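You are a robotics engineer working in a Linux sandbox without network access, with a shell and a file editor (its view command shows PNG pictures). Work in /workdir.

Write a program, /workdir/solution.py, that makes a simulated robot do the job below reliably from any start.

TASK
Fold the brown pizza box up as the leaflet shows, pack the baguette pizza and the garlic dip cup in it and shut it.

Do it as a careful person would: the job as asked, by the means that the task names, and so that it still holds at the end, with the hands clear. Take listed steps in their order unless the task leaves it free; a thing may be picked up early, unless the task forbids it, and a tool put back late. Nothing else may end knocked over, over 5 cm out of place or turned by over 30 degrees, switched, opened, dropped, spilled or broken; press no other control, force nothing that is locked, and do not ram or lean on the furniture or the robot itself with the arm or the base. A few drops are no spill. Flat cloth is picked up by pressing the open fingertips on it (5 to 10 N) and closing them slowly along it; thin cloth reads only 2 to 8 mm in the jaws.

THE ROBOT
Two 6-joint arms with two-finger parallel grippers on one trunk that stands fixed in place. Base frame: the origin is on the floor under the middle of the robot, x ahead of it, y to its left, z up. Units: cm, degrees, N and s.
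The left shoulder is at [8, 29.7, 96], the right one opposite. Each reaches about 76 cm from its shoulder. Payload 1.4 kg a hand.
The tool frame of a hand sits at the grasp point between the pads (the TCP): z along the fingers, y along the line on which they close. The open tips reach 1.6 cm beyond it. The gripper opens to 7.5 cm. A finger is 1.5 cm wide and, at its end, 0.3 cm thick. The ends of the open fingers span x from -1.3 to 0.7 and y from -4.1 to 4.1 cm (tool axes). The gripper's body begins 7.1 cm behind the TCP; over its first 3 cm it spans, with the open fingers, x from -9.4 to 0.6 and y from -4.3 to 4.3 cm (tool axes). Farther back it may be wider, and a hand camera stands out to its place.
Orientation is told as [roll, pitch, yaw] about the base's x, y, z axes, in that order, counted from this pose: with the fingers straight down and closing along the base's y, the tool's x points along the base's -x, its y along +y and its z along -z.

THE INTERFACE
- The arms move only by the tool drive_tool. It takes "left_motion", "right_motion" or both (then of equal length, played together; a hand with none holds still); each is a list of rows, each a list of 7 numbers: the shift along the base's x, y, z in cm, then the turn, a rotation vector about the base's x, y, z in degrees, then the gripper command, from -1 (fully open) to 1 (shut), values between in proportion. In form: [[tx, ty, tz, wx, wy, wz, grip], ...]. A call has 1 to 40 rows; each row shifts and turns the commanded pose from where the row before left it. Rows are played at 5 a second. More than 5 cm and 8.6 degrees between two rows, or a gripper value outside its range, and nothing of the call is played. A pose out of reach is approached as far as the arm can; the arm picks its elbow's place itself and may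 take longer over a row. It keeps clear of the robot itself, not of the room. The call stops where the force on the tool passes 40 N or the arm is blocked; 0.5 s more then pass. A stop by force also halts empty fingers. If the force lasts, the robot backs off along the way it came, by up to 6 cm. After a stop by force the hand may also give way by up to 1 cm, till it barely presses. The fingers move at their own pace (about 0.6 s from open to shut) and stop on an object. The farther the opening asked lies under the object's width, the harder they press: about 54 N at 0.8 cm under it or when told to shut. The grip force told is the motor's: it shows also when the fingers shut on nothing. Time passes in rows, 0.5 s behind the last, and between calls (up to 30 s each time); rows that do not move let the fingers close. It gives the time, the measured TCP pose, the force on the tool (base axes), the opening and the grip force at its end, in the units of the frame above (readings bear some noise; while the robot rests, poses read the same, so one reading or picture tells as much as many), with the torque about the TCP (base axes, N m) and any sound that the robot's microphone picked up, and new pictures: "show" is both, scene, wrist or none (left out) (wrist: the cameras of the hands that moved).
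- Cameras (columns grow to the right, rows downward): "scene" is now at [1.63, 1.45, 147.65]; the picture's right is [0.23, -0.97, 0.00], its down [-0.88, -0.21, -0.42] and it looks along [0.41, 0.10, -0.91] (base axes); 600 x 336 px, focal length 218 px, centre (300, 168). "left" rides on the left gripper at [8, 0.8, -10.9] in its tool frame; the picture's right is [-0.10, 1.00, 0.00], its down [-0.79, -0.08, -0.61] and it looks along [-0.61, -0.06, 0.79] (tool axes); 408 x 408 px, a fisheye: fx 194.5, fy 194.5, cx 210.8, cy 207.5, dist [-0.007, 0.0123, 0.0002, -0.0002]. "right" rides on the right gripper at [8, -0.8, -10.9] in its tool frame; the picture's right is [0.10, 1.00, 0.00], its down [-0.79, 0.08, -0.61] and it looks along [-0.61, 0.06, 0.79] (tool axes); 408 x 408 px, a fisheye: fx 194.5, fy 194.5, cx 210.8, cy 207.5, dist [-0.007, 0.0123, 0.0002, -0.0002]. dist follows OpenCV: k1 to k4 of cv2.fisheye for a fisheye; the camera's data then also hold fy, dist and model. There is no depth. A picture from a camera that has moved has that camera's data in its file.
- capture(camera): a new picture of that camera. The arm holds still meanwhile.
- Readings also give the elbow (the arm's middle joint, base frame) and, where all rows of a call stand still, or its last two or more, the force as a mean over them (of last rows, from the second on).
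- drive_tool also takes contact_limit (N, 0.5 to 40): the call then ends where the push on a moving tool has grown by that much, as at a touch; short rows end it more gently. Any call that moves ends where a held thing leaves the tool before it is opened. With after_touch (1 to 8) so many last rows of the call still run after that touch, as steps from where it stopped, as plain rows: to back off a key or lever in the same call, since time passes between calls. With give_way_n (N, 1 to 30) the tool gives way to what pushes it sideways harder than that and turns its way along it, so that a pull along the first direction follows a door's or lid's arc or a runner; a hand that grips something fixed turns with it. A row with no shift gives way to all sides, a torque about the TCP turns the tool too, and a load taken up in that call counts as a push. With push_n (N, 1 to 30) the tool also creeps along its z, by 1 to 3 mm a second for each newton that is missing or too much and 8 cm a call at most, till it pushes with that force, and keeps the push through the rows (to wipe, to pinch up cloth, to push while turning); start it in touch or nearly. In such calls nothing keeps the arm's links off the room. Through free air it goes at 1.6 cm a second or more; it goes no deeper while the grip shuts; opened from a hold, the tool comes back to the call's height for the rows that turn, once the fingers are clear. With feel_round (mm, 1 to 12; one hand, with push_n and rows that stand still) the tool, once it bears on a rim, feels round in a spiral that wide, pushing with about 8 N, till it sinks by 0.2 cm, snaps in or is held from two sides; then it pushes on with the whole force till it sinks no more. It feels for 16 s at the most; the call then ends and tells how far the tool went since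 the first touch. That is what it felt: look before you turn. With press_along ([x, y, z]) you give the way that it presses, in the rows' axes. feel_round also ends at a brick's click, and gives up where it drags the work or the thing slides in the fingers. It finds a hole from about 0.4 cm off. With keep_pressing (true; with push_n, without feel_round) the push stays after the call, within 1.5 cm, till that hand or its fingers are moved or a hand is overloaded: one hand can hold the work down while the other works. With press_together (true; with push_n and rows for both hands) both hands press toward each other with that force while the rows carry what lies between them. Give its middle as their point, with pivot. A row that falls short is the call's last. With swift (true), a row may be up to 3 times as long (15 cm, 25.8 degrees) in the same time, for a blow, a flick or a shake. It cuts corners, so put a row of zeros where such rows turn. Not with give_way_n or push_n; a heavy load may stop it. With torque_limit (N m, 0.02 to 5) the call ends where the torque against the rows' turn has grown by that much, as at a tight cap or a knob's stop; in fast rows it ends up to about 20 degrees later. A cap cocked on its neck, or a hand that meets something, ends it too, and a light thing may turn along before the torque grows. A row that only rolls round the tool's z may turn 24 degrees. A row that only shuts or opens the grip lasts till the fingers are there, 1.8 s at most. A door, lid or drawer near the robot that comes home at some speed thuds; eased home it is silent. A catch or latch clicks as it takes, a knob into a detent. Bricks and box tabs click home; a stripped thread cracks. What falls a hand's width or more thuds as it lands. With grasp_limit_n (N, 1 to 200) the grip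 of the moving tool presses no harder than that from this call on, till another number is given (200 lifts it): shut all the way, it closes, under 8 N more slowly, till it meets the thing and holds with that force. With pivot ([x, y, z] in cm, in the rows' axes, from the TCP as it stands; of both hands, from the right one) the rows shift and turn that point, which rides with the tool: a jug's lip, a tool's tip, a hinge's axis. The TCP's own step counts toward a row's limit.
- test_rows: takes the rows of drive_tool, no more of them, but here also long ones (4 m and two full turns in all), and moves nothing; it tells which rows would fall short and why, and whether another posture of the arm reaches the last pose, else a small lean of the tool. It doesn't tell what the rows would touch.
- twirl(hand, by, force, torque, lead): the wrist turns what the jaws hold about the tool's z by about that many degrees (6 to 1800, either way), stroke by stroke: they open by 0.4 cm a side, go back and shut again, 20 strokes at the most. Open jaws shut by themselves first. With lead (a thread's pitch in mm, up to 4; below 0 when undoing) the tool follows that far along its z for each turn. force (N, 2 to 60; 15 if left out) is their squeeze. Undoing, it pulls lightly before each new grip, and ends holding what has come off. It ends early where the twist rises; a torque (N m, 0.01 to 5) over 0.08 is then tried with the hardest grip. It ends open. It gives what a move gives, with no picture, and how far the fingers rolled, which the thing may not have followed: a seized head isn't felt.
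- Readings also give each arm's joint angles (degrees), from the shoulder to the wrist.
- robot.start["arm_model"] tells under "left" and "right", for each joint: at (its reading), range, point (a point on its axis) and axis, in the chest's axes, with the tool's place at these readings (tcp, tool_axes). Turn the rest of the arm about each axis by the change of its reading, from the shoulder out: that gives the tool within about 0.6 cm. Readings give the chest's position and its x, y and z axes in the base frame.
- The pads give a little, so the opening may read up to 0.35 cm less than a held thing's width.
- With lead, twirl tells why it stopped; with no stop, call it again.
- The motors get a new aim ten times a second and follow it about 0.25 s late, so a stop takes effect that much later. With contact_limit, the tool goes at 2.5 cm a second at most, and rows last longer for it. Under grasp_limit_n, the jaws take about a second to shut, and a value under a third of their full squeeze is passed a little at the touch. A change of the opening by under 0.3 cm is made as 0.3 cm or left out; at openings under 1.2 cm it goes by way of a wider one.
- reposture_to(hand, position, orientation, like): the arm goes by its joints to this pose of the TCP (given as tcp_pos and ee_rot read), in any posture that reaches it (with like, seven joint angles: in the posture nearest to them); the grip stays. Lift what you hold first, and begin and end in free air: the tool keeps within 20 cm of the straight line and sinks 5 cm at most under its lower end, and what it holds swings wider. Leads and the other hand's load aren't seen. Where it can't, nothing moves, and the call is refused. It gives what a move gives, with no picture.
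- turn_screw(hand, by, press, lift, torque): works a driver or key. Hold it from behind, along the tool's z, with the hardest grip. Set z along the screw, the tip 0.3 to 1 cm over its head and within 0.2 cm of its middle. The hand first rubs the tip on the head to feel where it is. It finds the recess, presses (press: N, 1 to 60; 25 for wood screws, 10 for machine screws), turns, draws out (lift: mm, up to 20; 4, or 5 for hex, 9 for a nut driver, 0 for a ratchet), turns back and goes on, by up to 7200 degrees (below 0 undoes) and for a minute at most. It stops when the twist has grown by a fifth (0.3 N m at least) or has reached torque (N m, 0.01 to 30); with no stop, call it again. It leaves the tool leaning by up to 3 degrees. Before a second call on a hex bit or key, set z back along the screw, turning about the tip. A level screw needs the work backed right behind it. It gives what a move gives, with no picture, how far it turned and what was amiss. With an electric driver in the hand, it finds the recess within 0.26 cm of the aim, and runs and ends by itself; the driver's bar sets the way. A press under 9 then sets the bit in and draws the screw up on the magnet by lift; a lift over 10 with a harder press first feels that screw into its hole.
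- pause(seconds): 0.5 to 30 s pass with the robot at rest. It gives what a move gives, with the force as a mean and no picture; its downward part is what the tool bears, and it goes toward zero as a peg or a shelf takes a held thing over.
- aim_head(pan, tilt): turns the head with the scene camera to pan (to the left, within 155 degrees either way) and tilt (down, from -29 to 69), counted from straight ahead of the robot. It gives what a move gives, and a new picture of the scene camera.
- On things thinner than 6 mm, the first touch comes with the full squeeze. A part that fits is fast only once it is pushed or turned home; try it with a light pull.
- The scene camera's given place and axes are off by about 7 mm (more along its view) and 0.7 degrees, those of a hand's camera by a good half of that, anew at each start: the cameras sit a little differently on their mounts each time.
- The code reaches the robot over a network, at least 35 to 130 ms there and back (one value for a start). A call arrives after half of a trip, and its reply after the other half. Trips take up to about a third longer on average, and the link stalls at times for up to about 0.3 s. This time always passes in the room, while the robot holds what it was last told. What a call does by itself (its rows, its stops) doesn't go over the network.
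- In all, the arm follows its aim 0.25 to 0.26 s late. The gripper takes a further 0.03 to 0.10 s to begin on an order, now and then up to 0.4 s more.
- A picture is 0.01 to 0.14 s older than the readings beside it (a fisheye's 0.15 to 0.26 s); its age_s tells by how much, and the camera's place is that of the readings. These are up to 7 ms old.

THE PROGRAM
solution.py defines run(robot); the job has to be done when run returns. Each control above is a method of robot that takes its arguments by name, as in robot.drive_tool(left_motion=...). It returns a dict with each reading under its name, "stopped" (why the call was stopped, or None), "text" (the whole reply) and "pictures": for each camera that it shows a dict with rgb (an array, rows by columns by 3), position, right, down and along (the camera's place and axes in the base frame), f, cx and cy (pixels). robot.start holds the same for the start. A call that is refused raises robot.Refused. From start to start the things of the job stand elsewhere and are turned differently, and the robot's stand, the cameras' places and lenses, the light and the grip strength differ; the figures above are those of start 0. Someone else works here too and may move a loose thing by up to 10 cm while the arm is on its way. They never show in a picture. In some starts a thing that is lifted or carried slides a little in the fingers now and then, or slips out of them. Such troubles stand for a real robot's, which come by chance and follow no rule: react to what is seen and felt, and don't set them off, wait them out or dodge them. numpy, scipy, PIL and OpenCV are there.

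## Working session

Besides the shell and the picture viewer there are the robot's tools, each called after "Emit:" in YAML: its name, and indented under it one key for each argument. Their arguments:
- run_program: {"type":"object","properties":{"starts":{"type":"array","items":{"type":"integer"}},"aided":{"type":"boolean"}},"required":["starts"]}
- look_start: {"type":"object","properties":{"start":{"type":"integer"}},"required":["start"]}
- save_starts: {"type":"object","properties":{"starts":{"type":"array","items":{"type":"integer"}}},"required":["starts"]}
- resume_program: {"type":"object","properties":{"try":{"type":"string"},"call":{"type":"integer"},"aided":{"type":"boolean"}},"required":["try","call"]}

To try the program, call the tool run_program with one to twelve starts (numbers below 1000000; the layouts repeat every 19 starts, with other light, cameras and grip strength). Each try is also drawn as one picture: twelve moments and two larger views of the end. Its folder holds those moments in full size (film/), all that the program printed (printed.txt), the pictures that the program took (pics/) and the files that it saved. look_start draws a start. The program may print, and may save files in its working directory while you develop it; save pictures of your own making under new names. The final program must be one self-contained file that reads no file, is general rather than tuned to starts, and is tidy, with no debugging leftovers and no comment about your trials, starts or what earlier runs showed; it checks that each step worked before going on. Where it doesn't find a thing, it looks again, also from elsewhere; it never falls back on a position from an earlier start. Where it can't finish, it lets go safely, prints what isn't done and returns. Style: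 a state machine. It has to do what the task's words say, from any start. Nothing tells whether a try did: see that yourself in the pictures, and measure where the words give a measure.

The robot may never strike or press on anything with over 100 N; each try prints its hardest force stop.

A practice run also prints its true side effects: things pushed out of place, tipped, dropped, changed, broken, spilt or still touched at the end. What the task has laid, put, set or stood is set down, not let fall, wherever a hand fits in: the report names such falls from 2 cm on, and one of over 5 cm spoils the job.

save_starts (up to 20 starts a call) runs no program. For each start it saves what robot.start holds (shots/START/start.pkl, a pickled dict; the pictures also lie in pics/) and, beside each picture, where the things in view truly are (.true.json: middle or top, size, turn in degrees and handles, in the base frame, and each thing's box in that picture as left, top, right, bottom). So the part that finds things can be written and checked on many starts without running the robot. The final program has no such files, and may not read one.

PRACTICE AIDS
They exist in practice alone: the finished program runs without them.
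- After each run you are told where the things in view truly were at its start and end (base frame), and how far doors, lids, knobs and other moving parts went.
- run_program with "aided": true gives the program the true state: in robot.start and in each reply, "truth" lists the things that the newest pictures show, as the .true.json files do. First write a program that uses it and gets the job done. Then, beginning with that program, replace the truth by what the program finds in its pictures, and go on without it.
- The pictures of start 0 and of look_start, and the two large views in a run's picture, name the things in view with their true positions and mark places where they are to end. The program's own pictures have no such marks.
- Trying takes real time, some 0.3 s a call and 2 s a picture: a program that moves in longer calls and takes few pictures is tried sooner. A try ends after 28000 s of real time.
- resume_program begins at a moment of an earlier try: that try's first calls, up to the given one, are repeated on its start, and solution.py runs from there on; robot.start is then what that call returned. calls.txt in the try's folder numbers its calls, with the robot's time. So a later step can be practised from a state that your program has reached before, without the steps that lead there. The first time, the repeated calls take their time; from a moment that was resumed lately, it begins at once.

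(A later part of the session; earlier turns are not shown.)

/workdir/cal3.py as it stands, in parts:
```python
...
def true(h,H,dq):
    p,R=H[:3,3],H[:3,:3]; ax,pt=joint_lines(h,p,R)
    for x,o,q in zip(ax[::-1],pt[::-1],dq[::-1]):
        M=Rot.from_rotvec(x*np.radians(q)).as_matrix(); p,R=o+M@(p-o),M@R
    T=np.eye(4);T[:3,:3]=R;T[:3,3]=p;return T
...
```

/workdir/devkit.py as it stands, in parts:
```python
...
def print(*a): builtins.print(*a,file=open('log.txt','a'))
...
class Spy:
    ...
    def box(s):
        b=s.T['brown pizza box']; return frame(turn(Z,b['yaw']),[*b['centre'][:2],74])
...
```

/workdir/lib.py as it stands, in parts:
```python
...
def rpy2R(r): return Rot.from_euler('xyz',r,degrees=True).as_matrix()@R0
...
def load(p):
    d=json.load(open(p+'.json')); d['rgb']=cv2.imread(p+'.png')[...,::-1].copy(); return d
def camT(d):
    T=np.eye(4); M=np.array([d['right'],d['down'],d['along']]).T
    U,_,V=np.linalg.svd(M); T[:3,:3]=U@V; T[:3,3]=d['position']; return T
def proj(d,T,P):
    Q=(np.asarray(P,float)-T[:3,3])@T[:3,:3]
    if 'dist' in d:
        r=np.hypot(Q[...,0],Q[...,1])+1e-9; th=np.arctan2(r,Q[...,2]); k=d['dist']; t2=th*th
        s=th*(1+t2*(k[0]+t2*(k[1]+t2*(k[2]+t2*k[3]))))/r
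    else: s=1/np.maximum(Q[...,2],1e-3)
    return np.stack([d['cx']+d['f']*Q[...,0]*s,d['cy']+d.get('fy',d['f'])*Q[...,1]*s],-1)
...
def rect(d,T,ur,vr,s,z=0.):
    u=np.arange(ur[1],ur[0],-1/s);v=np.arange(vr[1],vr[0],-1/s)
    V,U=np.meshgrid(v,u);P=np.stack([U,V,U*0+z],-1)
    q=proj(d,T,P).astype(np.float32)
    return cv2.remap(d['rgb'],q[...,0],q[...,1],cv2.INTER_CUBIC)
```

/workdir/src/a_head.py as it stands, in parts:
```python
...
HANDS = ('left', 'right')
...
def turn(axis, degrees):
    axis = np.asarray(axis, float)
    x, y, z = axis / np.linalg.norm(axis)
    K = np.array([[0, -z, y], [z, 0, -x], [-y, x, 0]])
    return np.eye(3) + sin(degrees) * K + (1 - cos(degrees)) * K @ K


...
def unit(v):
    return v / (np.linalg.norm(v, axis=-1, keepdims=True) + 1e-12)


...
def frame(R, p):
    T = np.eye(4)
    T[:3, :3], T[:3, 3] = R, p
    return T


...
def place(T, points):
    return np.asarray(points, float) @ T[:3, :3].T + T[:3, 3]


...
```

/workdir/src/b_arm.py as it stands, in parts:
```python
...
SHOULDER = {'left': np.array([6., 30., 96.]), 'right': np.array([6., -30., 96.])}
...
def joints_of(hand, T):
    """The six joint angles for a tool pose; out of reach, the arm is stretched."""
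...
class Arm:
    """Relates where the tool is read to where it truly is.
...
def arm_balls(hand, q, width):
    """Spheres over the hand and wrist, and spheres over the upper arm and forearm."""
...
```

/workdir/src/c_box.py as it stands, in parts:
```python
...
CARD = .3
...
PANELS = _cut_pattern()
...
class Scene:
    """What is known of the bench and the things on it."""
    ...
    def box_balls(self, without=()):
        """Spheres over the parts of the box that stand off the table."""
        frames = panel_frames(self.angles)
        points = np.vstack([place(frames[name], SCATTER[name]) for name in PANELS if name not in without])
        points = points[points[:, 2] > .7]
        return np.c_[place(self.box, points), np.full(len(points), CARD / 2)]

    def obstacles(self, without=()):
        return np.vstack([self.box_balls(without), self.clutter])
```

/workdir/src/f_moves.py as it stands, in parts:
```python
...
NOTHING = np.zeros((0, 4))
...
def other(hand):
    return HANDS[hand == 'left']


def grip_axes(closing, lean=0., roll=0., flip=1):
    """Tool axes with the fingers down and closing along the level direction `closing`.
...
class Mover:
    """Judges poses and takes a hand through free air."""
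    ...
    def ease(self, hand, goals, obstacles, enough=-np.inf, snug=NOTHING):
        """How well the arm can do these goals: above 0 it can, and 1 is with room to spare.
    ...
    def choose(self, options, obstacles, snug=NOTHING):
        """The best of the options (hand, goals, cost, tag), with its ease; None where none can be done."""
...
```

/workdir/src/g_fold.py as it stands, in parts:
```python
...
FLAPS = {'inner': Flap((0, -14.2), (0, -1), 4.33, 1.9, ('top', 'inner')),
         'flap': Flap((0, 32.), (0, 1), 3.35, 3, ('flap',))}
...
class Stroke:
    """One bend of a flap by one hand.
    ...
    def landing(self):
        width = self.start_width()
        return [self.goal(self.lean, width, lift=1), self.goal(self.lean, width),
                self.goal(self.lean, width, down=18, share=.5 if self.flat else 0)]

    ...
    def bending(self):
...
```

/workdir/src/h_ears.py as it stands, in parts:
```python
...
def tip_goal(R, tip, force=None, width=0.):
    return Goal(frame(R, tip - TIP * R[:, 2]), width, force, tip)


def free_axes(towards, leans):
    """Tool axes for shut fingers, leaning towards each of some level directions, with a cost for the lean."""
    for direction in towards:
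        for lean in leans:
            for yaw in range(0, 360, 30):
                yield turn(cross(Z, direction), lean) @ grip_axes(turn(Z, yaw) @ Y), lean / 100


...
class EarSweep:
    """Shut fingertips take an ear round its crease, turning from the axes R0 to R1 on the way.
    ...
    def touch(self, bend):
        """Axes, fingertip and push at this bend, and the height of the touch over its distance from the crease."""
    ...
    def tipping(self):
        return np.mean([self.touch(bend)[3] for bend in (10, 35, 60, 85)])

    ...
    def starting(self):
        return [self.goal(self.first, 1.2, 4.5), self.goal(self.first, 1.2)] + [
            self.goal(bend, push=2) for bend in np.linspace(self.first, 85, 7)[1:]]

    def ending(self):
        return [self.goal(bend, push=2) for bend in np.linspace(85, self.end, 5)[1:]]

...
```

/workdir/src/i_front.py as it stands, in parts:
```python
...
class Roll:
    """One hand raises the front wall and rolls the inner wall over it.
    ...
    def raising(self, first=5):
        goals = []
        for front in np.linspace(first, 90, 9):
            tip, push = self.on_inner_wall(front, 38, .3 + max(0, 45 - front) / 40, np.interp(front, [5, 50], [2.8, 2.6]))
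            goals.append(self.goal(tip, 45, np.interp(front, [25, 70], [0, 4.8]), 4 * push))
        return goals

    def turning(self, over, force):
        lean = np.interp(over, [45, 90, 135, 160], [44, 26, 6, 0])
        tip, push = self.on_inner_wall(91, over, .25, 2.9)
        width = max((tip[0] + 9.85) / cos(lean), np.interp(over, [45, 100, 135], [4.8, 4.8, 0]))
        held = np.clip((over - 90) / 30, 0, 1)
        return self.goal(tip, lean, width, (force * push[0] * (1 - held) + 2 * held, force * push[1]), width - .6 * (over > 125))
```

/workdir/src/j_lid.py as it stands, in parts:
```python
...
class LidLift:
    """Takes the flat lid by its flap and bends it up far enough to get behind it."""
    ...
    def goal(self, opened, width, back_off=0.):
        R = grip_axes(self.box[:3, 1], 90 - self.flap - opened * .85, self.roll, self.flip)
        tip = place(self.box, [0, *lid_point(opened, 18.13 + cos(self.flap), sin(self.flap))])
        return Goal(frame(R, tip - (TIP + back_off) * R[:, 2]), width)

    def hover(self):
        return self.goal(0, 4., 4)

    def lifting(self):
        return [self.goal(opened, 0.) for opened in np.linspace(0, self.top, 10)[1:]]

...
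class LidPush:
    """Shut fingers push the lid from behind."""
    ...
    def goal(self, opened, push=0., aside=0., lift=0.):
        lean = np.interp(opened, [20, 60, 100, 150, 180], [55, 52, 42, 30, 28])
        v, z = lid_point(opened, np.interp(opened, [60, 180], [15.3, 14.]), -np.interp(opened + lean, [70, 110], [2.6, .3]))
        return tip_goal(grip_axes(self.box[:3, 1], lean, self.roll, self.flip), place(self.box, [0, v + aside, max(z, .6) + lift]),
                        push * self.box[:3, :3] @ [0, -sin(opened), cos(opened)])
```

```bash
cd /workdir; ./L 80
```

```text
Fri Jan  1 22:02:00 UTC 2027
== runs/055_start14
STROKE wing+ 0 left 1 0 0 1 a 1.0 end 30
  take in -0.65 -0.32 out 3.99 -0.51 t -2 F -5 -23 w 4.65 g 6 #160 side-=90 bear-=91 fear-=90 inner=85 front=89 top=94 side+=90 bear+=85 fear+=90
  bend in 0.06 -0.36 out 4.04 0.95 t 18 F -6 -26 w 4.19 g 14 #161 wing+=26
STROKE wing+ 8 left 1 15 0 1 a 2.3 end 60
  take in -1.75 -0.23 out 4.20 -0.33 t -1 F -5 -23 w 5.95 g 7 #166 wing+=8
  bend in -1.44 -0.24 out 2.26 1.50 t 25 F -5 -27 w 4.09 g 0 #167 
STROKE wing+ 8 left 1 15 0 1 a 2.3 end 60
  take in -1.54 -0.24 out 4.16 -0.30 t -1 F -5 -21 w 5.70 g 13 #172 wing+=10
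  bend in -1.30 -0.29 out 2.21 1.48 t 26 F -5 -26 w 3.94 g 0 #173 wing+=8
STROKE wing+ 8 left 1 15 0 1 a 2.3 end 60
  take in -1.70 -0.22 out 4.31 -0.28 t -1 F -6 -22 w 6.01 g 6 #178 wing+=9
  bend in -1.42 -0.24 out 2.39 1.52 t 24 F -5 -26 w 4.19 g 0 #179 wing+=8
STROKE wing+ 8 left 1 15 0 1 a 2.3 end 60
  take in -1.49 -0.23 out 3.97 -0.31 t -1 F -5 -21 w 5.46 g 13 #184 wing+=9
  bend in -1.00 -0.18 out 3.05 2.05 t 29 F -5 -26 w 4.62 g 9 #185 wing+=56
STROKE wing+ 25 left 1 15 0 1 a 2.7 end 110
  bend in -1.58 -0.19 out 0.87 1.16 t 29 F -5 -24 w 2.79 g 0 #191 wing+=105
STROKE wing- 0 left 1 0 0 1 a 1.0 end 30
  take in -0.95 0.18 out 3.15 -0.30 t -7 F -4 -17 w 4.12 g 19 #197 wing+=52
  bend in -0.33 0.06 out 3.38 1.29 t 18 F -8 -21 w 3.91 g 12 #198 wing-=25
STROKE wing- 7 left 1 0 0 0.7 a 2.3 end 60
  take in -2.35 0.21 out 3.12 -0.22 t -5 F -2 -12 w 5.49 g 10 #203 wing-=7
  #204 box moved 0.4 -0.1 -2.0
  bend in -1.38 0.11 out 1.87 1.79 t 27 F -6 -13 w 3.66 g 3 #204 wing-=43
STROKE wing- 24 left 1 0 0 0.7 a 2.7 end 110
  #210 box moved 0.4 -0.2 -2.0
  bend in -0.77 0.13 out 1.84 1.70 t 31 F -6 -15 w 3.04 g 13 #210 wing-=53
STROKE wing- 26 left 1 0 0 0.7 a 2.7 end 110
  #216 box moved 0.4 -0.1 -2.0
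  bend in -0.64 0.08 out 1.92 1.61 t 31 F -7 -16 w 2.98 g 10 #216 wing-=56
STROKE wing- 28 left 1 0 0 0.7 a 2.7 end 110
  #222 box moved 0.3 -0.2 -2.0
  bend in -0.68 0.06 out 1.91 1.60 t 31 F -4 -14 w 3.01 g 13 #222 wing-=54
STROKE wing- 28 left 1 0 0 0.7 a 2.7 end 110
  #228 box moved 0.3 -0.2 -2.0
  bend in -0.50 -0.00 out 2.04 1.48 t 30 F -7 -16 w 2.94 g 13 #228 wing-=58
STROKE wing- 29 left 1 0 0 0.7 a 2.7 end 110
  #234 box moved 0.4 -0.2 -2.0
  bend in -0.77 0.03 out 1.70 1.50 t 31 F -5 -16 w 2.88 g 16 #234 wing-=60
STROKE wing- 30 left 1 0 0 0.7 a 2.7 end 110
  #240 box moved 0.5 -0.2 -2.0
  bend in -0.72 -0.02 out 1.68 1.41 t 31 F -6 -17 w 2.79 g 15 #240 wing-=63
STROKE flap 0 left 1 0 0 1 a 1.0 end 30
  take in -0.60 -0.23 out 3.85 -0.50 t -3 F -4 -22 w 4.46 g 12 #245 wing-=33
  bend in -0.73 -0.23 out 3.42 0.94 t 16 F -5 -24 w 4.31 g 11 #246 flap=25
STROKE flap 7 left 1 0 0 1 a 2.3 end 60
  take in -2.16 -0.18 out 3.81 -0.45 t -3 F -5 -22 w 5.98 g 6 #251 flap=8
  bend in -2.21 -0.23 out 2.53 1.92 t 24 F -5 -25 w 5.21 g 8 #252 flap=55
STROKE flap 24 left 1 0 0 1 a 2.7 end 110
  bend in -2.79 -0.18 out -0.29 1.06 t 26 F -4 -25 w 2.79 g 0 #258 flap=112
STROKE flap 56 left 1 0 0 1 a 4.4 end 128
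  bend in -4.77 -0.16 out -1.95 1.13 t 25 F -4 -25 w 3.10 g 0 #264 flap=146
#265 flap=76 wing+=51 wing-=33
SAVED h at call 265
LID 80 -28 1 -28 1
0.00 -2.00 0.30 0.10 0.56 -0.82
  hold tip 0.6 -1.6 0.8 F 0 0 -14 w 0.00 g 0 #268 
  pinched tip -0.1 32.4 1.3 t -14 F 0 -1 0 w 0.25 g 24 #271 back=0 lid=0 wing-=33 wing+=51 flap=76 side-=90 side+=90
  lifted tip -0.3 13.8 22.5 t 54 F 0 -1 0 w 0.25 g 24 #272 back=67 lid=12 wing-=33 wing+=51 flap=64 side-=90 side+=90
  lowered tip -0.3 30.0 10.4 t 8 F 4 1 -0 w 0.25 g 24 #273 back=67 lid=-0 wing-=33 wing+=51 flap=74 side-=90 side+=90
  left tip -1.9 29.5 13.7 t 7 F -2 -1 -0 w 4.03 g 0 #274 back=24 lid=-0 wing-=33 wing+=51 flap=74 side-=90 side+=90
  behind tip 0.0 28.8 5.6 t -55 F -1 -2 1 w 0.00 g 23 #276 back=24 lid=-0 wing-=33 wing+=51 flap=74 side-=90 side+=90
  push 60 tip -0.1 20.1 16.8 t -53 F -0 -1 0 w 0.00 g 23 #277 back=54 lid=6 wing-=33 wing+=51 flap=74 side-=90 side+=90
  push 90 tip -0.3 10.6 19.4 t -45 F 1 -2 1 w 0.00 g 23 #278 back=81 lid=9 wing-=33 wing+=51 flap=74 side-=90 side+=90
  push 106 tip -0.2 5.6 18.8 t -41 F -1 -2 1 w 0.00 g 22 #279 back=91 lid=17 wing-=33 wing+=51 flap=74 side-=90 side+=90
  left tip -0.2 30.6 11.4 t -53 F 1 1 -0 w 0.00 g 23 #280 back=33 lid=2 wing-=33 wing+=51 flap=74 side-=90 side+=90
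SAVED i at call 281
  hold tip 0.5 -8.9 5.0 F -1 1 -13 w 0.00 g 0 #284 
  behind tip -0.1 31.6 10.0 t -54 F 1 1 0 w 0.00 g 23 #285 back=33 lid=2 wing-=33 wing+=51 flap=74 side-=90 side+=90
  push 128 tip -0.1 0.8 16.5 t -36 F -0 -1 -1 w 0.00 g 23 #286 back=91 lid=38 wing-=33 wing+=51 flap=74 side-=90 side+=90
  push 148 tip -0.2 -2.6 12.7 t -31 F 1 -1 -3 w 0.00 g 23 #287 back=91 lid=57 wing-=33 wing+=35 flap=74 side-=90 side+=90
  push 158 tip -0.2 -3.6 10.9 t -30 F 1 -0 -3 w 0.00 g 23 #288 back=91 lid=65 wing-=21 wing+=22 flap=74 side-=90 side+=90
  aside tip 0.5 -12.3 5.8 t 40 F -2 -0 1 w 0.00 g 0 #289 back=91 lid=65 wing-=21 wing+=21 flap=74 side-=90 side+=90
SAVED j at call 289
-28 1
```

```bash
cd /workdir; cat > t.py <<'E'
import pickle,cv2,numpy as np
from lib import *
ims=[]
for k in (0,3,9,14,7,12):
    S=pickle.load(open(f'shots/{k}/start.pkl','rb'))
    for h in ('left','right'):
        d=S['pictures'][h]; H=np.eye(4); H[:3,:3]=rpy2R(S[h+'_ee_rot']); H[:3,3]=S[h+'_tcp_pos']; C=np.linalg.inv(H)@camT(d)
        if k<4: print(k,h,np.round(C[:3,3],2),d['f'],d['cx'],d['cy'],d['rgb'].shape,S[h+'_gripper_width'])
        for s in (-1,1):
            q=proj(d,C,[.5,s*3.9,1.6]); x,y=np.round(q).astype(int); im=d['rgb'][y-16:y+24,x-20:x+20,::-1]
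            im=cv2.resize(im,None,fx=5,fy=5,interpolation=cv2.INTER_NEAREST)
            for P in ([.5,s*3.9,1.6],[-.6,s*3.9,1.6],[.6,s*3.75,0],[.6,s*4.4,0]):
                r=(proj(d,C,P)-[x-20,y-16]+.5)*5; cv2.circle(im,tuple(int(v) for v in r),2,(0,0,255),-1)
            ims.append(im)
cv2.imwrite('view/a.png',np.vstack([np.hstack(ims[i:i+8]) for i in range(0,24,8)]))
print([k for k in S if k not in('pictures',)])
E
python3 t.py
```

```text
0 left [  8.01   0.81 -10.85] 194.5 210.8 207.5 (408, 408, 3) 7.51
0 right [  8.04  -0.94 -10.87] 194.5 210.8 207.5 (408, 408, 3) 7.51
3 left [  8.06   0.8  -10.87] 194.5 210.8 207.5 (408, 408, 3) 7.5
3 right [  7.9   -0.91 -10.9 ] 194.5 210.8 207.5 (408, 408, 3) 7.5
['stopped', 'text', 't', 'left_tcp_pos', 'left_ee_rot', 'left_force', 'left_ft_torque', 'left_gripper_width', 'left_grasp_force', 'left_joint angles', 'left_elbow', 'right_tcp_pos', 'right_ee_rot', 'right_force', 'right_ft_torque', 'right_gripper_width', 'right_grasp_force', 'right_joint angles', 'right_elbow', 'chest position', 'chest axes', 'head pan, tilt', 'arm_model']
```

View /workdir/view/a.png

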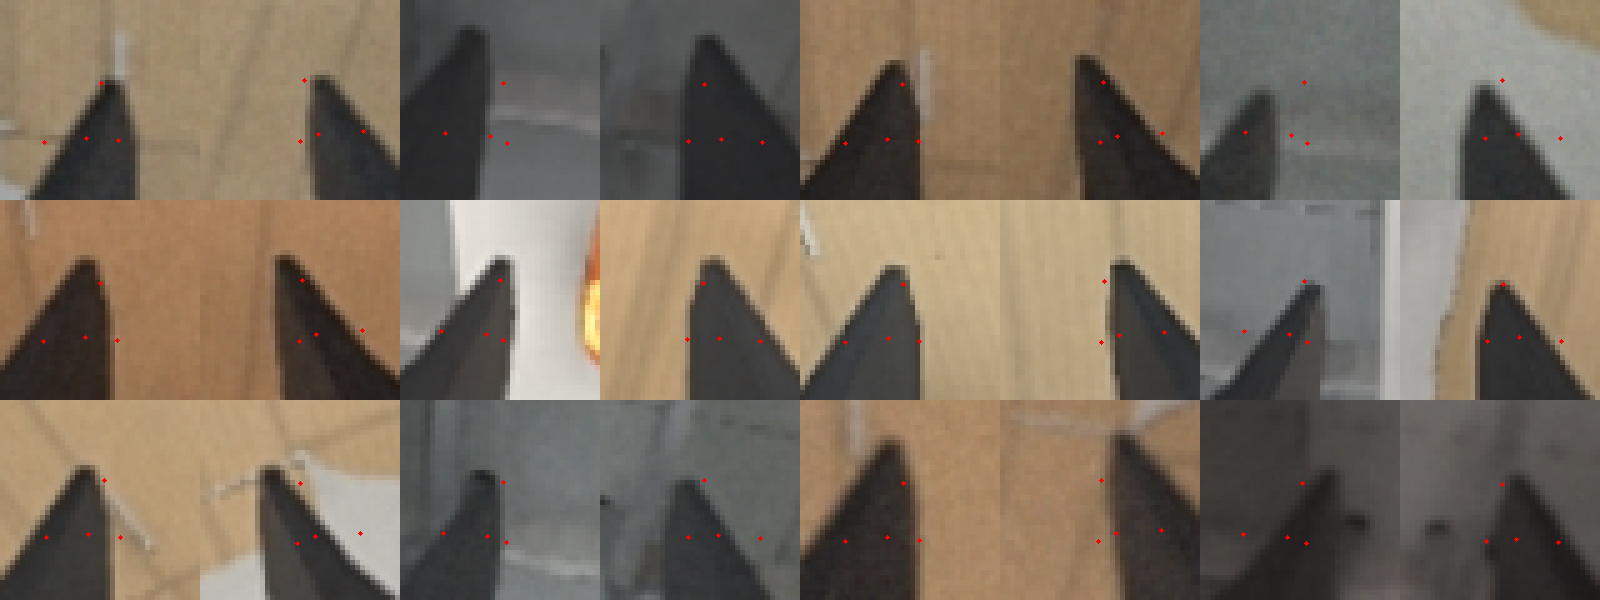

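Emit:
save_starts:
  starts: [19,20,21,22,23,24,25,26,27,28,29,30,31,32,33,34,35,36,37,38]

```text
shots/19: start.pkl, pics/000_scene.true.json, pics/000_right.true.json, pics/000_left.true.json
shots/20: start.pkl, pics/000_scene.true.json, pics/000_right.true.json, pics/000_left.true.json
shots/21: start.pkl, pics/000_scene.true.json, pics/000_right.true.json, pics/000_left.true.json
shots/22: start.pkl, pics/000_scene.true.json, pics/000_right.true.json, pics/000_left.true.json
shots/23: start.pkl, pics/000_scene.true.json, pics/000_right.true.json, pics/000_left.true.json
shots/24: start.pkl, pics/000_scene.true.json, pics/000_right.true.json, pics/000_left.true.json
shots/25: start.pkl, pics/000_scene.true.json, pics/000_right.true.json, pics/000_left.true.json
shots/26: start.pkl, pics/000_scene.true.json, pics/000_right.true.json, pics/000_left.true.json
shots/27: start.pkl, pics/000_scene.true.json, pics/000_right.true.json, pics/000_left.true.json
shots/28: start.pkl, pics/000_scene.true.json, pics/000_right.true.json, pics/000_left.true.json
shots/29: start.pkl, pics/000_scene.true.json, pics/000_right.true.json, pics/000_left.true.json
shots/30: start.pkl, pics/000_scene.true.json, pics/000_right.true.json, pics/000_left.true.json
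shots/31: start.pkl, pics/000_scene.true.json, pics/000_right.true.json, pics/000_left.true.json
shots/32: start.pkl, pics/000_scene.true.json, pics/000_right.true.json, pics/000_left.true.json
shots/33: start.pkl, pics/000_scene.true.json, pics/000_right.true.json, pics/000_left.true.json
shots/34: start.pkl, pics/000_scene.true.json, pics/000_right.true.json, pics/000_left.true.json
shots/35: start.pkl, pics/000_scene.true.json, pics/000_right.true.json, pics/000_left.true.json
shots/36: start.pkl, pics/000_scene.true.json, pics/000_right.true.json, pics/000_left.true.json
shots/37: start.pkl, pics/000_scene.true.json, pics/000_right.true.json, pics/000_left.true.json
shots/38: start.pkl, pics/000_scene.true.json, pics/000_right.true.json, pics/000_left.true.json
```

Emit:
save_starts:
  starts: [39,40,41,42,43,44,45,46,47,48,49,50,51,52,53,54,55,56,57,58]

```text
shots/39: start.pkl, pics/000_scene.true.json, pics/000_right.true.json, pics/000_left.true.json
shots/40: start.pkl, pics/000_scene.true.json, pics/000_right.true.json, pics/000_left.true.json
shots/41: start.pkl, pics/000_scene.true.json, pics/000_right.true.json, pics/000_left.true.json
shots/42: start.pkl, pics/000_scene.true.json, pics/000_right.true.json, pics/000_left.true.json
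shots/43: start.pkl, pics/000_scene.true.json, pics/000_right.true.json, pics/000_left.true.json
shots/44: start.pkl, pics/000_scene.true.json, pics/000_right.true.json, pics/000_left.true.json
shots/45: start.pkl, pics/000_scene.true.json, pics/000_right.true.json, pics/000_left.true.json
shots/46: start.pkl, pics/000_scene.true.json, pics/000_right.true.json, pics/000_left.true.json
shots/47: start.pkl, pics/000_scene.true.json, pics/000_right.true.json, pics/000_left.true.json
shots/48: start.pkl, pics/000_scene.true.json, pics/000_right.true.json, pics/000_left.true.json
shots/49: start.pkl, pics/000_scene.true.json, pics/000_right.true.json, pics/000_left.true.json
shots/50: start.pkl, pics/000_scene.true.json, pics/000_right.true.json, pics/000_left.true.json
shots/51: start.pkl, pics/000_scene.true.json, pics/000_right.true.json, pics/000_left.true.json
shots/52: start.pkl, pics/000_scene.true.json, pics/000_right.true.json, pics/000_left.true.json
shots/53: start.pkl, pics/000_scene.true.json, pics/000_right.true.json, pics/000_left.true.json
shots/54: start.pkl, pics/000_scene.true.json, pics/000_right.true.json, pics/000_left.true.json
shots/55: start.pkl, pics/000_scene.true.json, pics/000_right.true.json, pics/000_left.true.json
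shots/56: start.pkl, pics/000_scene.true.json, pics/000_right.true.json, pics/000_left.true.json
shots/57: start.pkl, pics/000_scene.true.json, pics/000_right.true.json, pics/000_left.true.json
shots/58: start.pkl, pics/000_scene.true.json, pics/000_right.true.json, pics/000_left.true.json
```

```bash
cd /workdir; cat > t.py <<'E'
import pickle,cv2,json,glob,numpy as np
from lib import *
from scipy.optimize import least_squares
def tip(d,q):
    x,y=np.round(q).astype(int); g=d['rgb'][y-16:y+17,x-16:x+17].mean(-1).astype(np.float32)
    g=cv2.resize(cv2.GaussianBlur(g,(0,0),.5),None,fx=4,fy=4,interpolation=cv2.INTER_CUBIC)
    dark,bright=np.percentile(g[-20:],5),np.percentile(g[:50],20)
    if bright<1.7*dark: return None
    n,lab=cv2.connectedComponents((g<(dark+bright)/2).astype(np.uint8)); k=np.bincount(lab[-1][lab[-1]>0]).argmax(); r,c=np.nonzero(lab==k)
    if r.min()<4: return None
    return (np.array([c[r<r.min()+8].mean(),r.min()])+.5)/4-.5+[x-16,y-16]
D=[];W=[];Cs=[]
for k in range(59):
    S=pickle.load(open(f'shots/{k}/start.pkl','rb'))
    for h in ('left','right'):
        d=S['pictures'][h]; H=np.eye(4); H[:3,:3]=rpy2R(S[h+'_ee_rot']); H[:3,3]=S[h+'_tcp_pos']; C=np.linalg.inv(H)@camT(d); Cs.append(C[:3,3]*[1,1 if h=='left' else -1,1])
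        t=[tip(d,proj(d,C,[.7,s*3.9,1.6])) for s in (-1,1)]
        if t[0] is not None and t[1] is not None: D.append((d,C,np.array(t),h,S[h+'_gripper_width']))
        f=cv2.GaussianBlur(d['rgb'].astype(np.float32),(0,0),.6)+6; w=np.log(f[...,0]/f[...,2]); l=f.mean(-1); w0=np.median(w[335:395,180:240])
        if h=='left':
            yy,xx=np.mgrid[:408,:408]; m=(np.hypot(xx-204,yy-204)<200)&(l>1.7*np.median(l[335:395,180:240])); a=w[m]-w0
            W.append([w0,np.median(a[a<.3]),np.percentile(a[a<.3],95),*np.percentile(a[a>.3],[5,50,95]),np.median(l[335:395,180:240]),np.median(l[m][a>.3])])
print(len(D),np.mean(Cs,0),np.std(Cs,0)); print(np.round(np.percentile(W,[0,10,50,90,100],axis=0),2))
for hh in (('left',),('right',),('left','right')):
    E=[x for x in D if x[3] in hh]
    f=lambda p: np.array([proj(d,C,[[p[0],s*(w/2+p[1])+p[2],1.6] for s in (-1,1)])-t for d,C,t,h,w in E])
    r=least_squares(lambda p:f(p).ravel(),[.7,.15,0],loss='soft_l1',f_scale=4); R=f(r.x); print(hh,len(E),r.x.round(3),R.std(0).round(2).ravel(),(R[:,0]-R[:,1]).std(0).round(2))
print(set((S2['f'],S2['cx'],S2['cy']) for S2 in [x[0] for x in D]))
print([ (pickle.load(open(f'shots/{k}/start.pkl','rb'))['pictures']['scene']['f']) for k in range(0,59,6)])
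for k in (0,19,38,57,4,23,42):
    T={t['name']:t for t in json.load(open(f'shots/{k}/pics/000_scene.true.json'))['things']}; S=pickle.load(open(f'shots/{k}/start.pkl','rb'))
    print(k,[(T[n]['centre'],T[n]['yaw'],T[n]['size']) for n in('brown pizza box','baguette pizza') if n in T],S['left_tcp_pos'])
E
python3 t.py
```

```text
101 [  8.01861713   0.79363351 -10.87960342] [0.07240147 0.0785152  0.02872751]
[[-1.1000e-01 -2.0000e-02  5.0000e-02  3.1000e-01  3.5000e-01  4.3000e-01
   3.7970e+01  1.2439e+02]
 [-7.0000e-02  0.0000e+00  6.0000e-02  3.6000e-01  4.1000e-01  4.4000e-01
   4.1970e+01  1.3975e+02]
 [ 2.0000e-02  2.0000e-02  8.0000e-02  3.8000e-01  4.2000e-01  5.1000e-01
   5.3610e+01  1.5850e+02]
 [ 1.0000e-01  4.0000e-02  9.0000e-02  3.9000e-01  4.3000e-01  5.7000e-01
   5.9880e+01  1.8314e+02]
 [ 1.7000e-01  6.0000e-02  1.2000e-01  3.9000e-01  4.4000e-01  6.1000e-01
   7.4500e+01  2.2118e+02]]
('left',) 59 [ 0.738  0.186 -0.102] [3.19 3.07 3.94 3.24] [3.21 0.65]
('right',) 42 [ 0.598  0.188 -0.038] [4.3  3.26 3.71 3.02] [3.25 1.1 ]
('left', 'right') 101 [ 0.679  0.188 -0.077] [3.72 3.22 3.86 3.24] [3.23 0.87]
{(194.5, 210.8, 207.5)}
[218.1, 225.9, 275.0, 245.9, 266.9, 202.8, 268.6, 208.9, 209.8, 205.6]
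0 [([40.0, 25.4, 74.1], -15.0, [18.1, 19.1, 0.3]), ([43.1, -3.2, 75.3], -5.0, [15.0, 5.2, 2.6])] [29.33, 26.5, 99.65]
19 [([40.0, 25.4, 74.1], -15.0, [18.1, 19.1, 0.3]), ([43.1, -3.2, 75.3], -5.0, [15.0, 5.2, 2.6])] [30.16, 34.73, 95.22]
38 [([40.0, 25.4, 74.1], -15.0, [18.1, 19.1, 0.3]), ([43.1, -3.2, 75.3], -5.0, [15.0, 5.2, 2.6])] [32.75, 32.12, 95.18]
57 [([40.0, 25.4, 74.1], -15.0, [18.1, 19.1, 0.3]), ([43.1, -3.2, 75.3], -5.0, [15.0, 5.2, 2.6])] [28.35, 27.41, 101.8]
4 [([43.1, 31.6, 74.1], 9.0, [18.1, 19.1, 0.3]), ([40.6, -1.4, 75.3], 18.0, [15.0, 5.2, 2.6])] [31.02, 31.07, 100.88]
23 [([43.2, 31.5, 74.1], 9.0, [18.1, 19.1, 0.3]), ([40.6, -1.4, 75.3], 18.0, [15.0, 5.2, 2.6])] [29.46, 32.87, 100.76]
42 [([43.2, 31.5, 74.1], 9.0, [18.1, 19.1, 0.3]), ([40.6, -1.4, 75.3], 18.0, [15.0, 5.2, 2.6])] [34.16, 37.11, 95.24]
```

```bash
cd /workdir; cat > fmap.py <<'E'
import glob,sys
exec(''.join(open(f).read() for f in sorted(glob.glob('src/*.py'))))
from multiprocessing import Pool
class B: arms={h:Arm(h) for h in HANDS}
def stroke(name,x,y,yaw):
    sc=Scene(); sc.box=frame(turn(Z,yaw),[x,y,74]); m=Mover(B,sc); flap=FLAPS[name]; worst=1
    for bend in (0,8,25,55)[:2 if name=='inner' else 4]:
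        best=0
        for h in HANDS:
            for flip in (1,-1):
                for roll in (0,-15,15,-28,28):
                    for al in (0,-flap.spread,flap.spread):
                        if best>=min(worst,.5): break
                        st=Stroke(sc.box,flap,bend,155,al,roll,flip,1); best=max(best,m.ease(h,[*st.bending()[::-3],st.hover()],NOTHING,best))
        worst=min(worst,best)
        if worst<=0: break
    return worst
if __name__=='__main__':
    xs=(36,39,42,45,48,51); ys=(-6,0,6,12,18,24,30); yaws=(-15,0,15)
    with Pool(2) as p:
        for name in ('side-','side+','inner','wing-','wing+','flap'):
            R=np.array(p.starmap(stroke,[(name,x,y,w) for x in xs for w in yaws for y in ys])).reshape(len(xs),len(yaws),len(ys)); print(name,'yaw',yaws,'y',ys)
            for x,r in zip(xs,R): print(x,' | '.join(''.join('.' if v<=0 else str(min(5,int(v*10))) for v in q) for q in r))
E
time python3 fmap.py
```

```text
side- yaw (-15, 0, 15) y (-6, 0, 6, 12, 18, 24, 30)
36 5555555 | 5555540 | 5555555
39 5555525 | 5555530 | 5555555
42 5555515 | 5555540 | 5555555
45 5555225 | 5555540 | 5555555
48 5555035 | 5555540 | 5555555
51 555..35 | 4.44430 | 5555555
side+ yaw (-15, 0, 15) y (-6, 0, 6, 12, 18, 24, 30)
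36 5555555 | 5555555 | 5555555
39 5555555 | 5555555 | 5555555
42 5535555 | 4.45555 | 3555555
45 5....55 | 1.14555 | ..55555
48 ......4 | ....... | ...3244
51 ....... | ....... | ....0..
inner yaw (-15, 0, 15) y (-6, 0, 6, 12, 18, 24, 30)
36 5555555 | 5555555 | 5555555
39 5555555 | 5555555 | 5555555
42 5555555 | 5555555 | 5555555
45 5555555 | 5555555 | 5555555
48 5555555 | 5555555 | 5555555
51 5555555 | 5555555 | 5555055
wing- yaw (-15, 0, 15) y (-6, 0, 6, 12, 18, 24, 30)
36 5045555 | 53.2555 | .....13
39 2045555 | 53.2555 | 5540155
42 0155555 | 53.2555 | 5550045
45 .145555 | 53.2555 | 5551.45
48 ..14455 | 53.3555 | 5551.45
51 ....30. | 42.2444 | 5552.34
wing+ yaw (-15, 0, 15) y (-6, 0, 6, 12, 18, 24, 30)
36 5555555 | 5555555 | 5555555
39 0555555 | 5555555 | 5555555
42 ..4423. | 5555553 | 5555555
45 ....0.. | 5555540 | 5555555
48 ....... | ....... | 5555554
51 ....... | ....... | 55555..
flap yaw (-15, 0, 15) y (-6, 0, 6, 12, 18, 24, 30)
36 5555555 | 5555555 | 5555555
39 5555555 | 5555555 | 5555555
42 5555552 | 5555555 | 5555555
45 555555. | 5555555 | 5555555
48 55555.. | 5555555 | 5555555
51 55551.. | 5555554 | 5555555
real	0m53.676s
user	1m35.216s
sys	0m0.143s
```

```bash
cd /workdir; cat > fmap2.py <<'E'
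import glob,sys
exec(''.join(open(f).read() for f in sorted(glob.glob('src/*.py'))))
from multiprocessing import Pool
class B: arms={h:Arm(h) for h in HANDS}
def own(sc,h): return unit((SHOULDER[h]-sc.box[:3,3])*[1,1,0])
def swept(h,goals): return np.vstack([np.vstack(arm_balls(h,joints_of(h,g.pose),g.width)) for g in goals])
def hold(sc,m,h,spots,force,avoid):
    sv=(1 if h=='left' else -1)*sc.box[:3,1]; opts=[]
    for k,(u,v) in enumerate(spots):
        p=place(sc.box,[u,v,CARD])
        for R,c in free_axes([sv,own(sc,h)],(20,35)): opts.append((h,[tip_goal(R,p+6*Z),tip_goal(R,p,force)],c+.1*k,(R,p)))
    return m.choose(opts,np.vstack([sc.obstacles(),avoid]))
def ev(op,x,y,yaw):
    sc=Scene(); sc.box=frame(turn(Z,yaw),[x,y,74]); m=Mover(B,sc); A=sc.angles; A['side+']=A['side-']=87
    if op in('f','b'):
        h='right' if op=='f' else 'left'; sv=1 if h=='left' else -1; G=[]; tp=0
        for ear in (op+'ear+',op+'ear-'):
            su=(1 if ear[-1]=='+' else -1)*sc.box[:3,0]; vv=sv*sc.box[:3,1]
            cands=list(free_axes([vv,unit(vv+su),su,own(sc,h)],(10,20,30))); opts=[]
            obs=sc.obstacles((ear,'side'+ear[-1])); snug=sc.box_balls([p for p in PANELS if p!='side'+ear[-1]])
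            for R,c in cands:
                e=EarSweep(sc,ear,155,R,R); g=e.starting(); opts.append((h,[g[1],g[-1]],c+2*e.tipping()+.3*(R[:,2]@vv>-.1),R))
            o0=m.choose(opts,obs,snug)
            if not o0: return 'a'
            R0=o0[3]; opts=[]; tp=max(tp,EarSweep(sc,ear,155,R0,R0).tipping())
            for R,c in cands:
                by=np.degrees(Rotation.from_matrix(R@R0.T).magnitude())
                if by<110: e=EarSweep(sc,ear,155,R0,R); opts.append((h,e.ending()[::-2],by/200+e.touch(155)[3]/3+.3*(R[:,2]@vv>-.1),R))
            o1=m.choose(opts,obs,snug)
            if not o1: return 'b'
            G+=o0[1]+o1[1]
        return str(min(9,int(tp*10))) if hold(sc,m,other(h),[(0,-4*sv),(0,-7*sv)],-20*Z,swept(h,G)) else 'h'
    for e in ('fear+','fear-','bear+','bear-'): A[e]=85
    if op=='roll':
        opts=[]
        for flip in (1,-1):
            for roll in (0,-15,15,-28,28):
                r=Roll(sc.box,roll,flip); opts.append(('right',[r.landing()[0],r.landing()[-1],r.raising()[-1],*[r.turning(o,10) for o in (60,100,140,175)]],abs(roll)/70,r))
        o=m.choose(opts,sc.obstacles(('front','top','inner','fear+','fear-')))
        if not o: return 'a'
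        return str(abs(o[3].roll)//10) if hold(sc,m,'left',[(0,4),(0,7)],-26*Z-4*sc.box[:3,1],swept('right',o[1])) else 'h'
    A.update(front=90,top=90,inner=90,flap=75); A['wing+']=A['wing-']=90; h='left'; obs=sc.obstacles(('lid','flap','wing+','wing-','back'))
    if op=='lid':
        o=m.choose([(h,[l.hover(),*l.lifting()[::-3]],abs(l.roll)/100+(80-l.top)/30,l) for l in [LidLift(sc,t,r,f) for t in (80,70,60) for r in (0,-15,15,-28,28,-38,38) for f in (1,-1)]],obs)
        if not o: return 'a'
        o2=m.choose([(h,[p.goal(10,aside=4),p.goal(60),p.goal(105)],abs(p.roll)/70,p) for p in [LidPush(sc,r,f) for r in (0,-15,15,-28,28) for f in (1,-1)]],obs)
        if not o2: return 'b'
        return str(o[3].top//10) if hold(sc,m,'right',[(0,2),(3,0),(0,-2),(3,-4)],-15*Z,swept(h,o[1]+o2[1])) else 'h'
    o=m.choose([(h,[p.goal(t) for t in (35,90,130,165)],abs(p.roll)/70,p) for p in [LidPush(sc,r,f) for r in (0,-15,15,-28,28) for f in (1,-1)]],obs)
    if not o: return 'a'
    pt=place(sc.box,[0,-9.25,4.65]); F=-12*Z
    hd=m.choose([('right',[tip_goal(R,pt+4*Z),tip_goal(R,pt,F)],abs(r)/70,r) for r in (0,-15,15,-28,28) for f in (1,-1) for R in [grip_axes(sc.box[:3,1],-45,r,f)]],swept(h,o[1]))
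    return str(abs(hd[3])//10) if hd else 'h'
if __name__=='__main__':
    xs=(36,40,44,48); ys=(-6,0,6,12,18,24,30); yaws=(-15,0,15)
    with Pool(2) as p:
        for name in ('f','b','roll','lid','shut'):
            R=np.array(p.starmap(ev,[(name,x,y,w) for x in xs for w in yaws for y in ys])).reshape(len(xs),len(yaws),len(ys)); print(name,'yaw',yaws,'y',ys)
            for x,r in zip(xs,R): print(x,' | '.join(''.join(q) for q in r),flush=True)
E
time python3 fmap2.py
```

```text
f yaw (-15, 0, 15) y (-6, 0, 6, 12, 18, 24, 30)
36 599999a | 3333399 | 234334a
40 4443388 | 333234b | 44444aa
44 333332b | 333333a | 4444aaa
48 333333a | 33333aa | 445aaaa
b yaw (-15, 0, 15) y (-6, 0, 6, 12, 18, 24, 30)
36 4433344 | 4444444 | 9967777
40 4555346 | 3333346 | 4444533
44 5555766 | 3334666 | 3333334
48 6555766 | 3335556 | 333345h
roll yaw (-15, 0, 15) y (-6, 0, 6, 12, 18, 24, 30)
36 000000a | 000002a | 100012a
40 000012a | 000012a | 110112a
44 00001aa | 00012aa | 11112aa
48 00012aa | 00112aa | 21122aa
lid yaw (-15, 0, 15) y (-6, 0, 6, 12, 18, 24, 30)
36 888bbbb | 66788bb | aaabbbb
40 888bbbb | 77888bb | aa67bbb
44 88bbbbb | 7h888bb | 6667hhb
48 8bbbbba | 7888bbb | 667h8hb
shut yaw (-15, 0, 15) y (-6, 0, 6, 12, 18, 24, 30)
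36 0000aaa | 000000a | 00000aa
40 0000aaa | 000000a | 0000011
44 0000aaa | 000000a | 1000112
48 000aaaa | 00000aa | 1111122
real	1m22.902s
user	2m23.758s
sys	0m0.181s
```

```bash
cd /workdir; cat > t.py <<'E'
import pickle,json,glob,cv2,numpy as np
from lib import *
ims=[]
for k in (19,23,25,34,28,37):
    S=pickle.load(open(f'shots/{k}/start.pkl','rb')); d=S['pictures']['scene']; s=5
    im=rect(d,camT(d),(14,84),(-38,52),s,74.)[...,::-1].copy(); im=np.clip(im*(220/np.percentile(im,97)),0,255).astype(np.uint8)
    cv2.putText(im,str(k),(8,16),0,.6,(0,255,255),2); ims.append(im)
cv2.imwrite('view/a.png',np.vstack([np.hstack(ims[i:i+3]) for i in range(0,6,3)]))
E
python3 t.py
```

```text
(no output)
```

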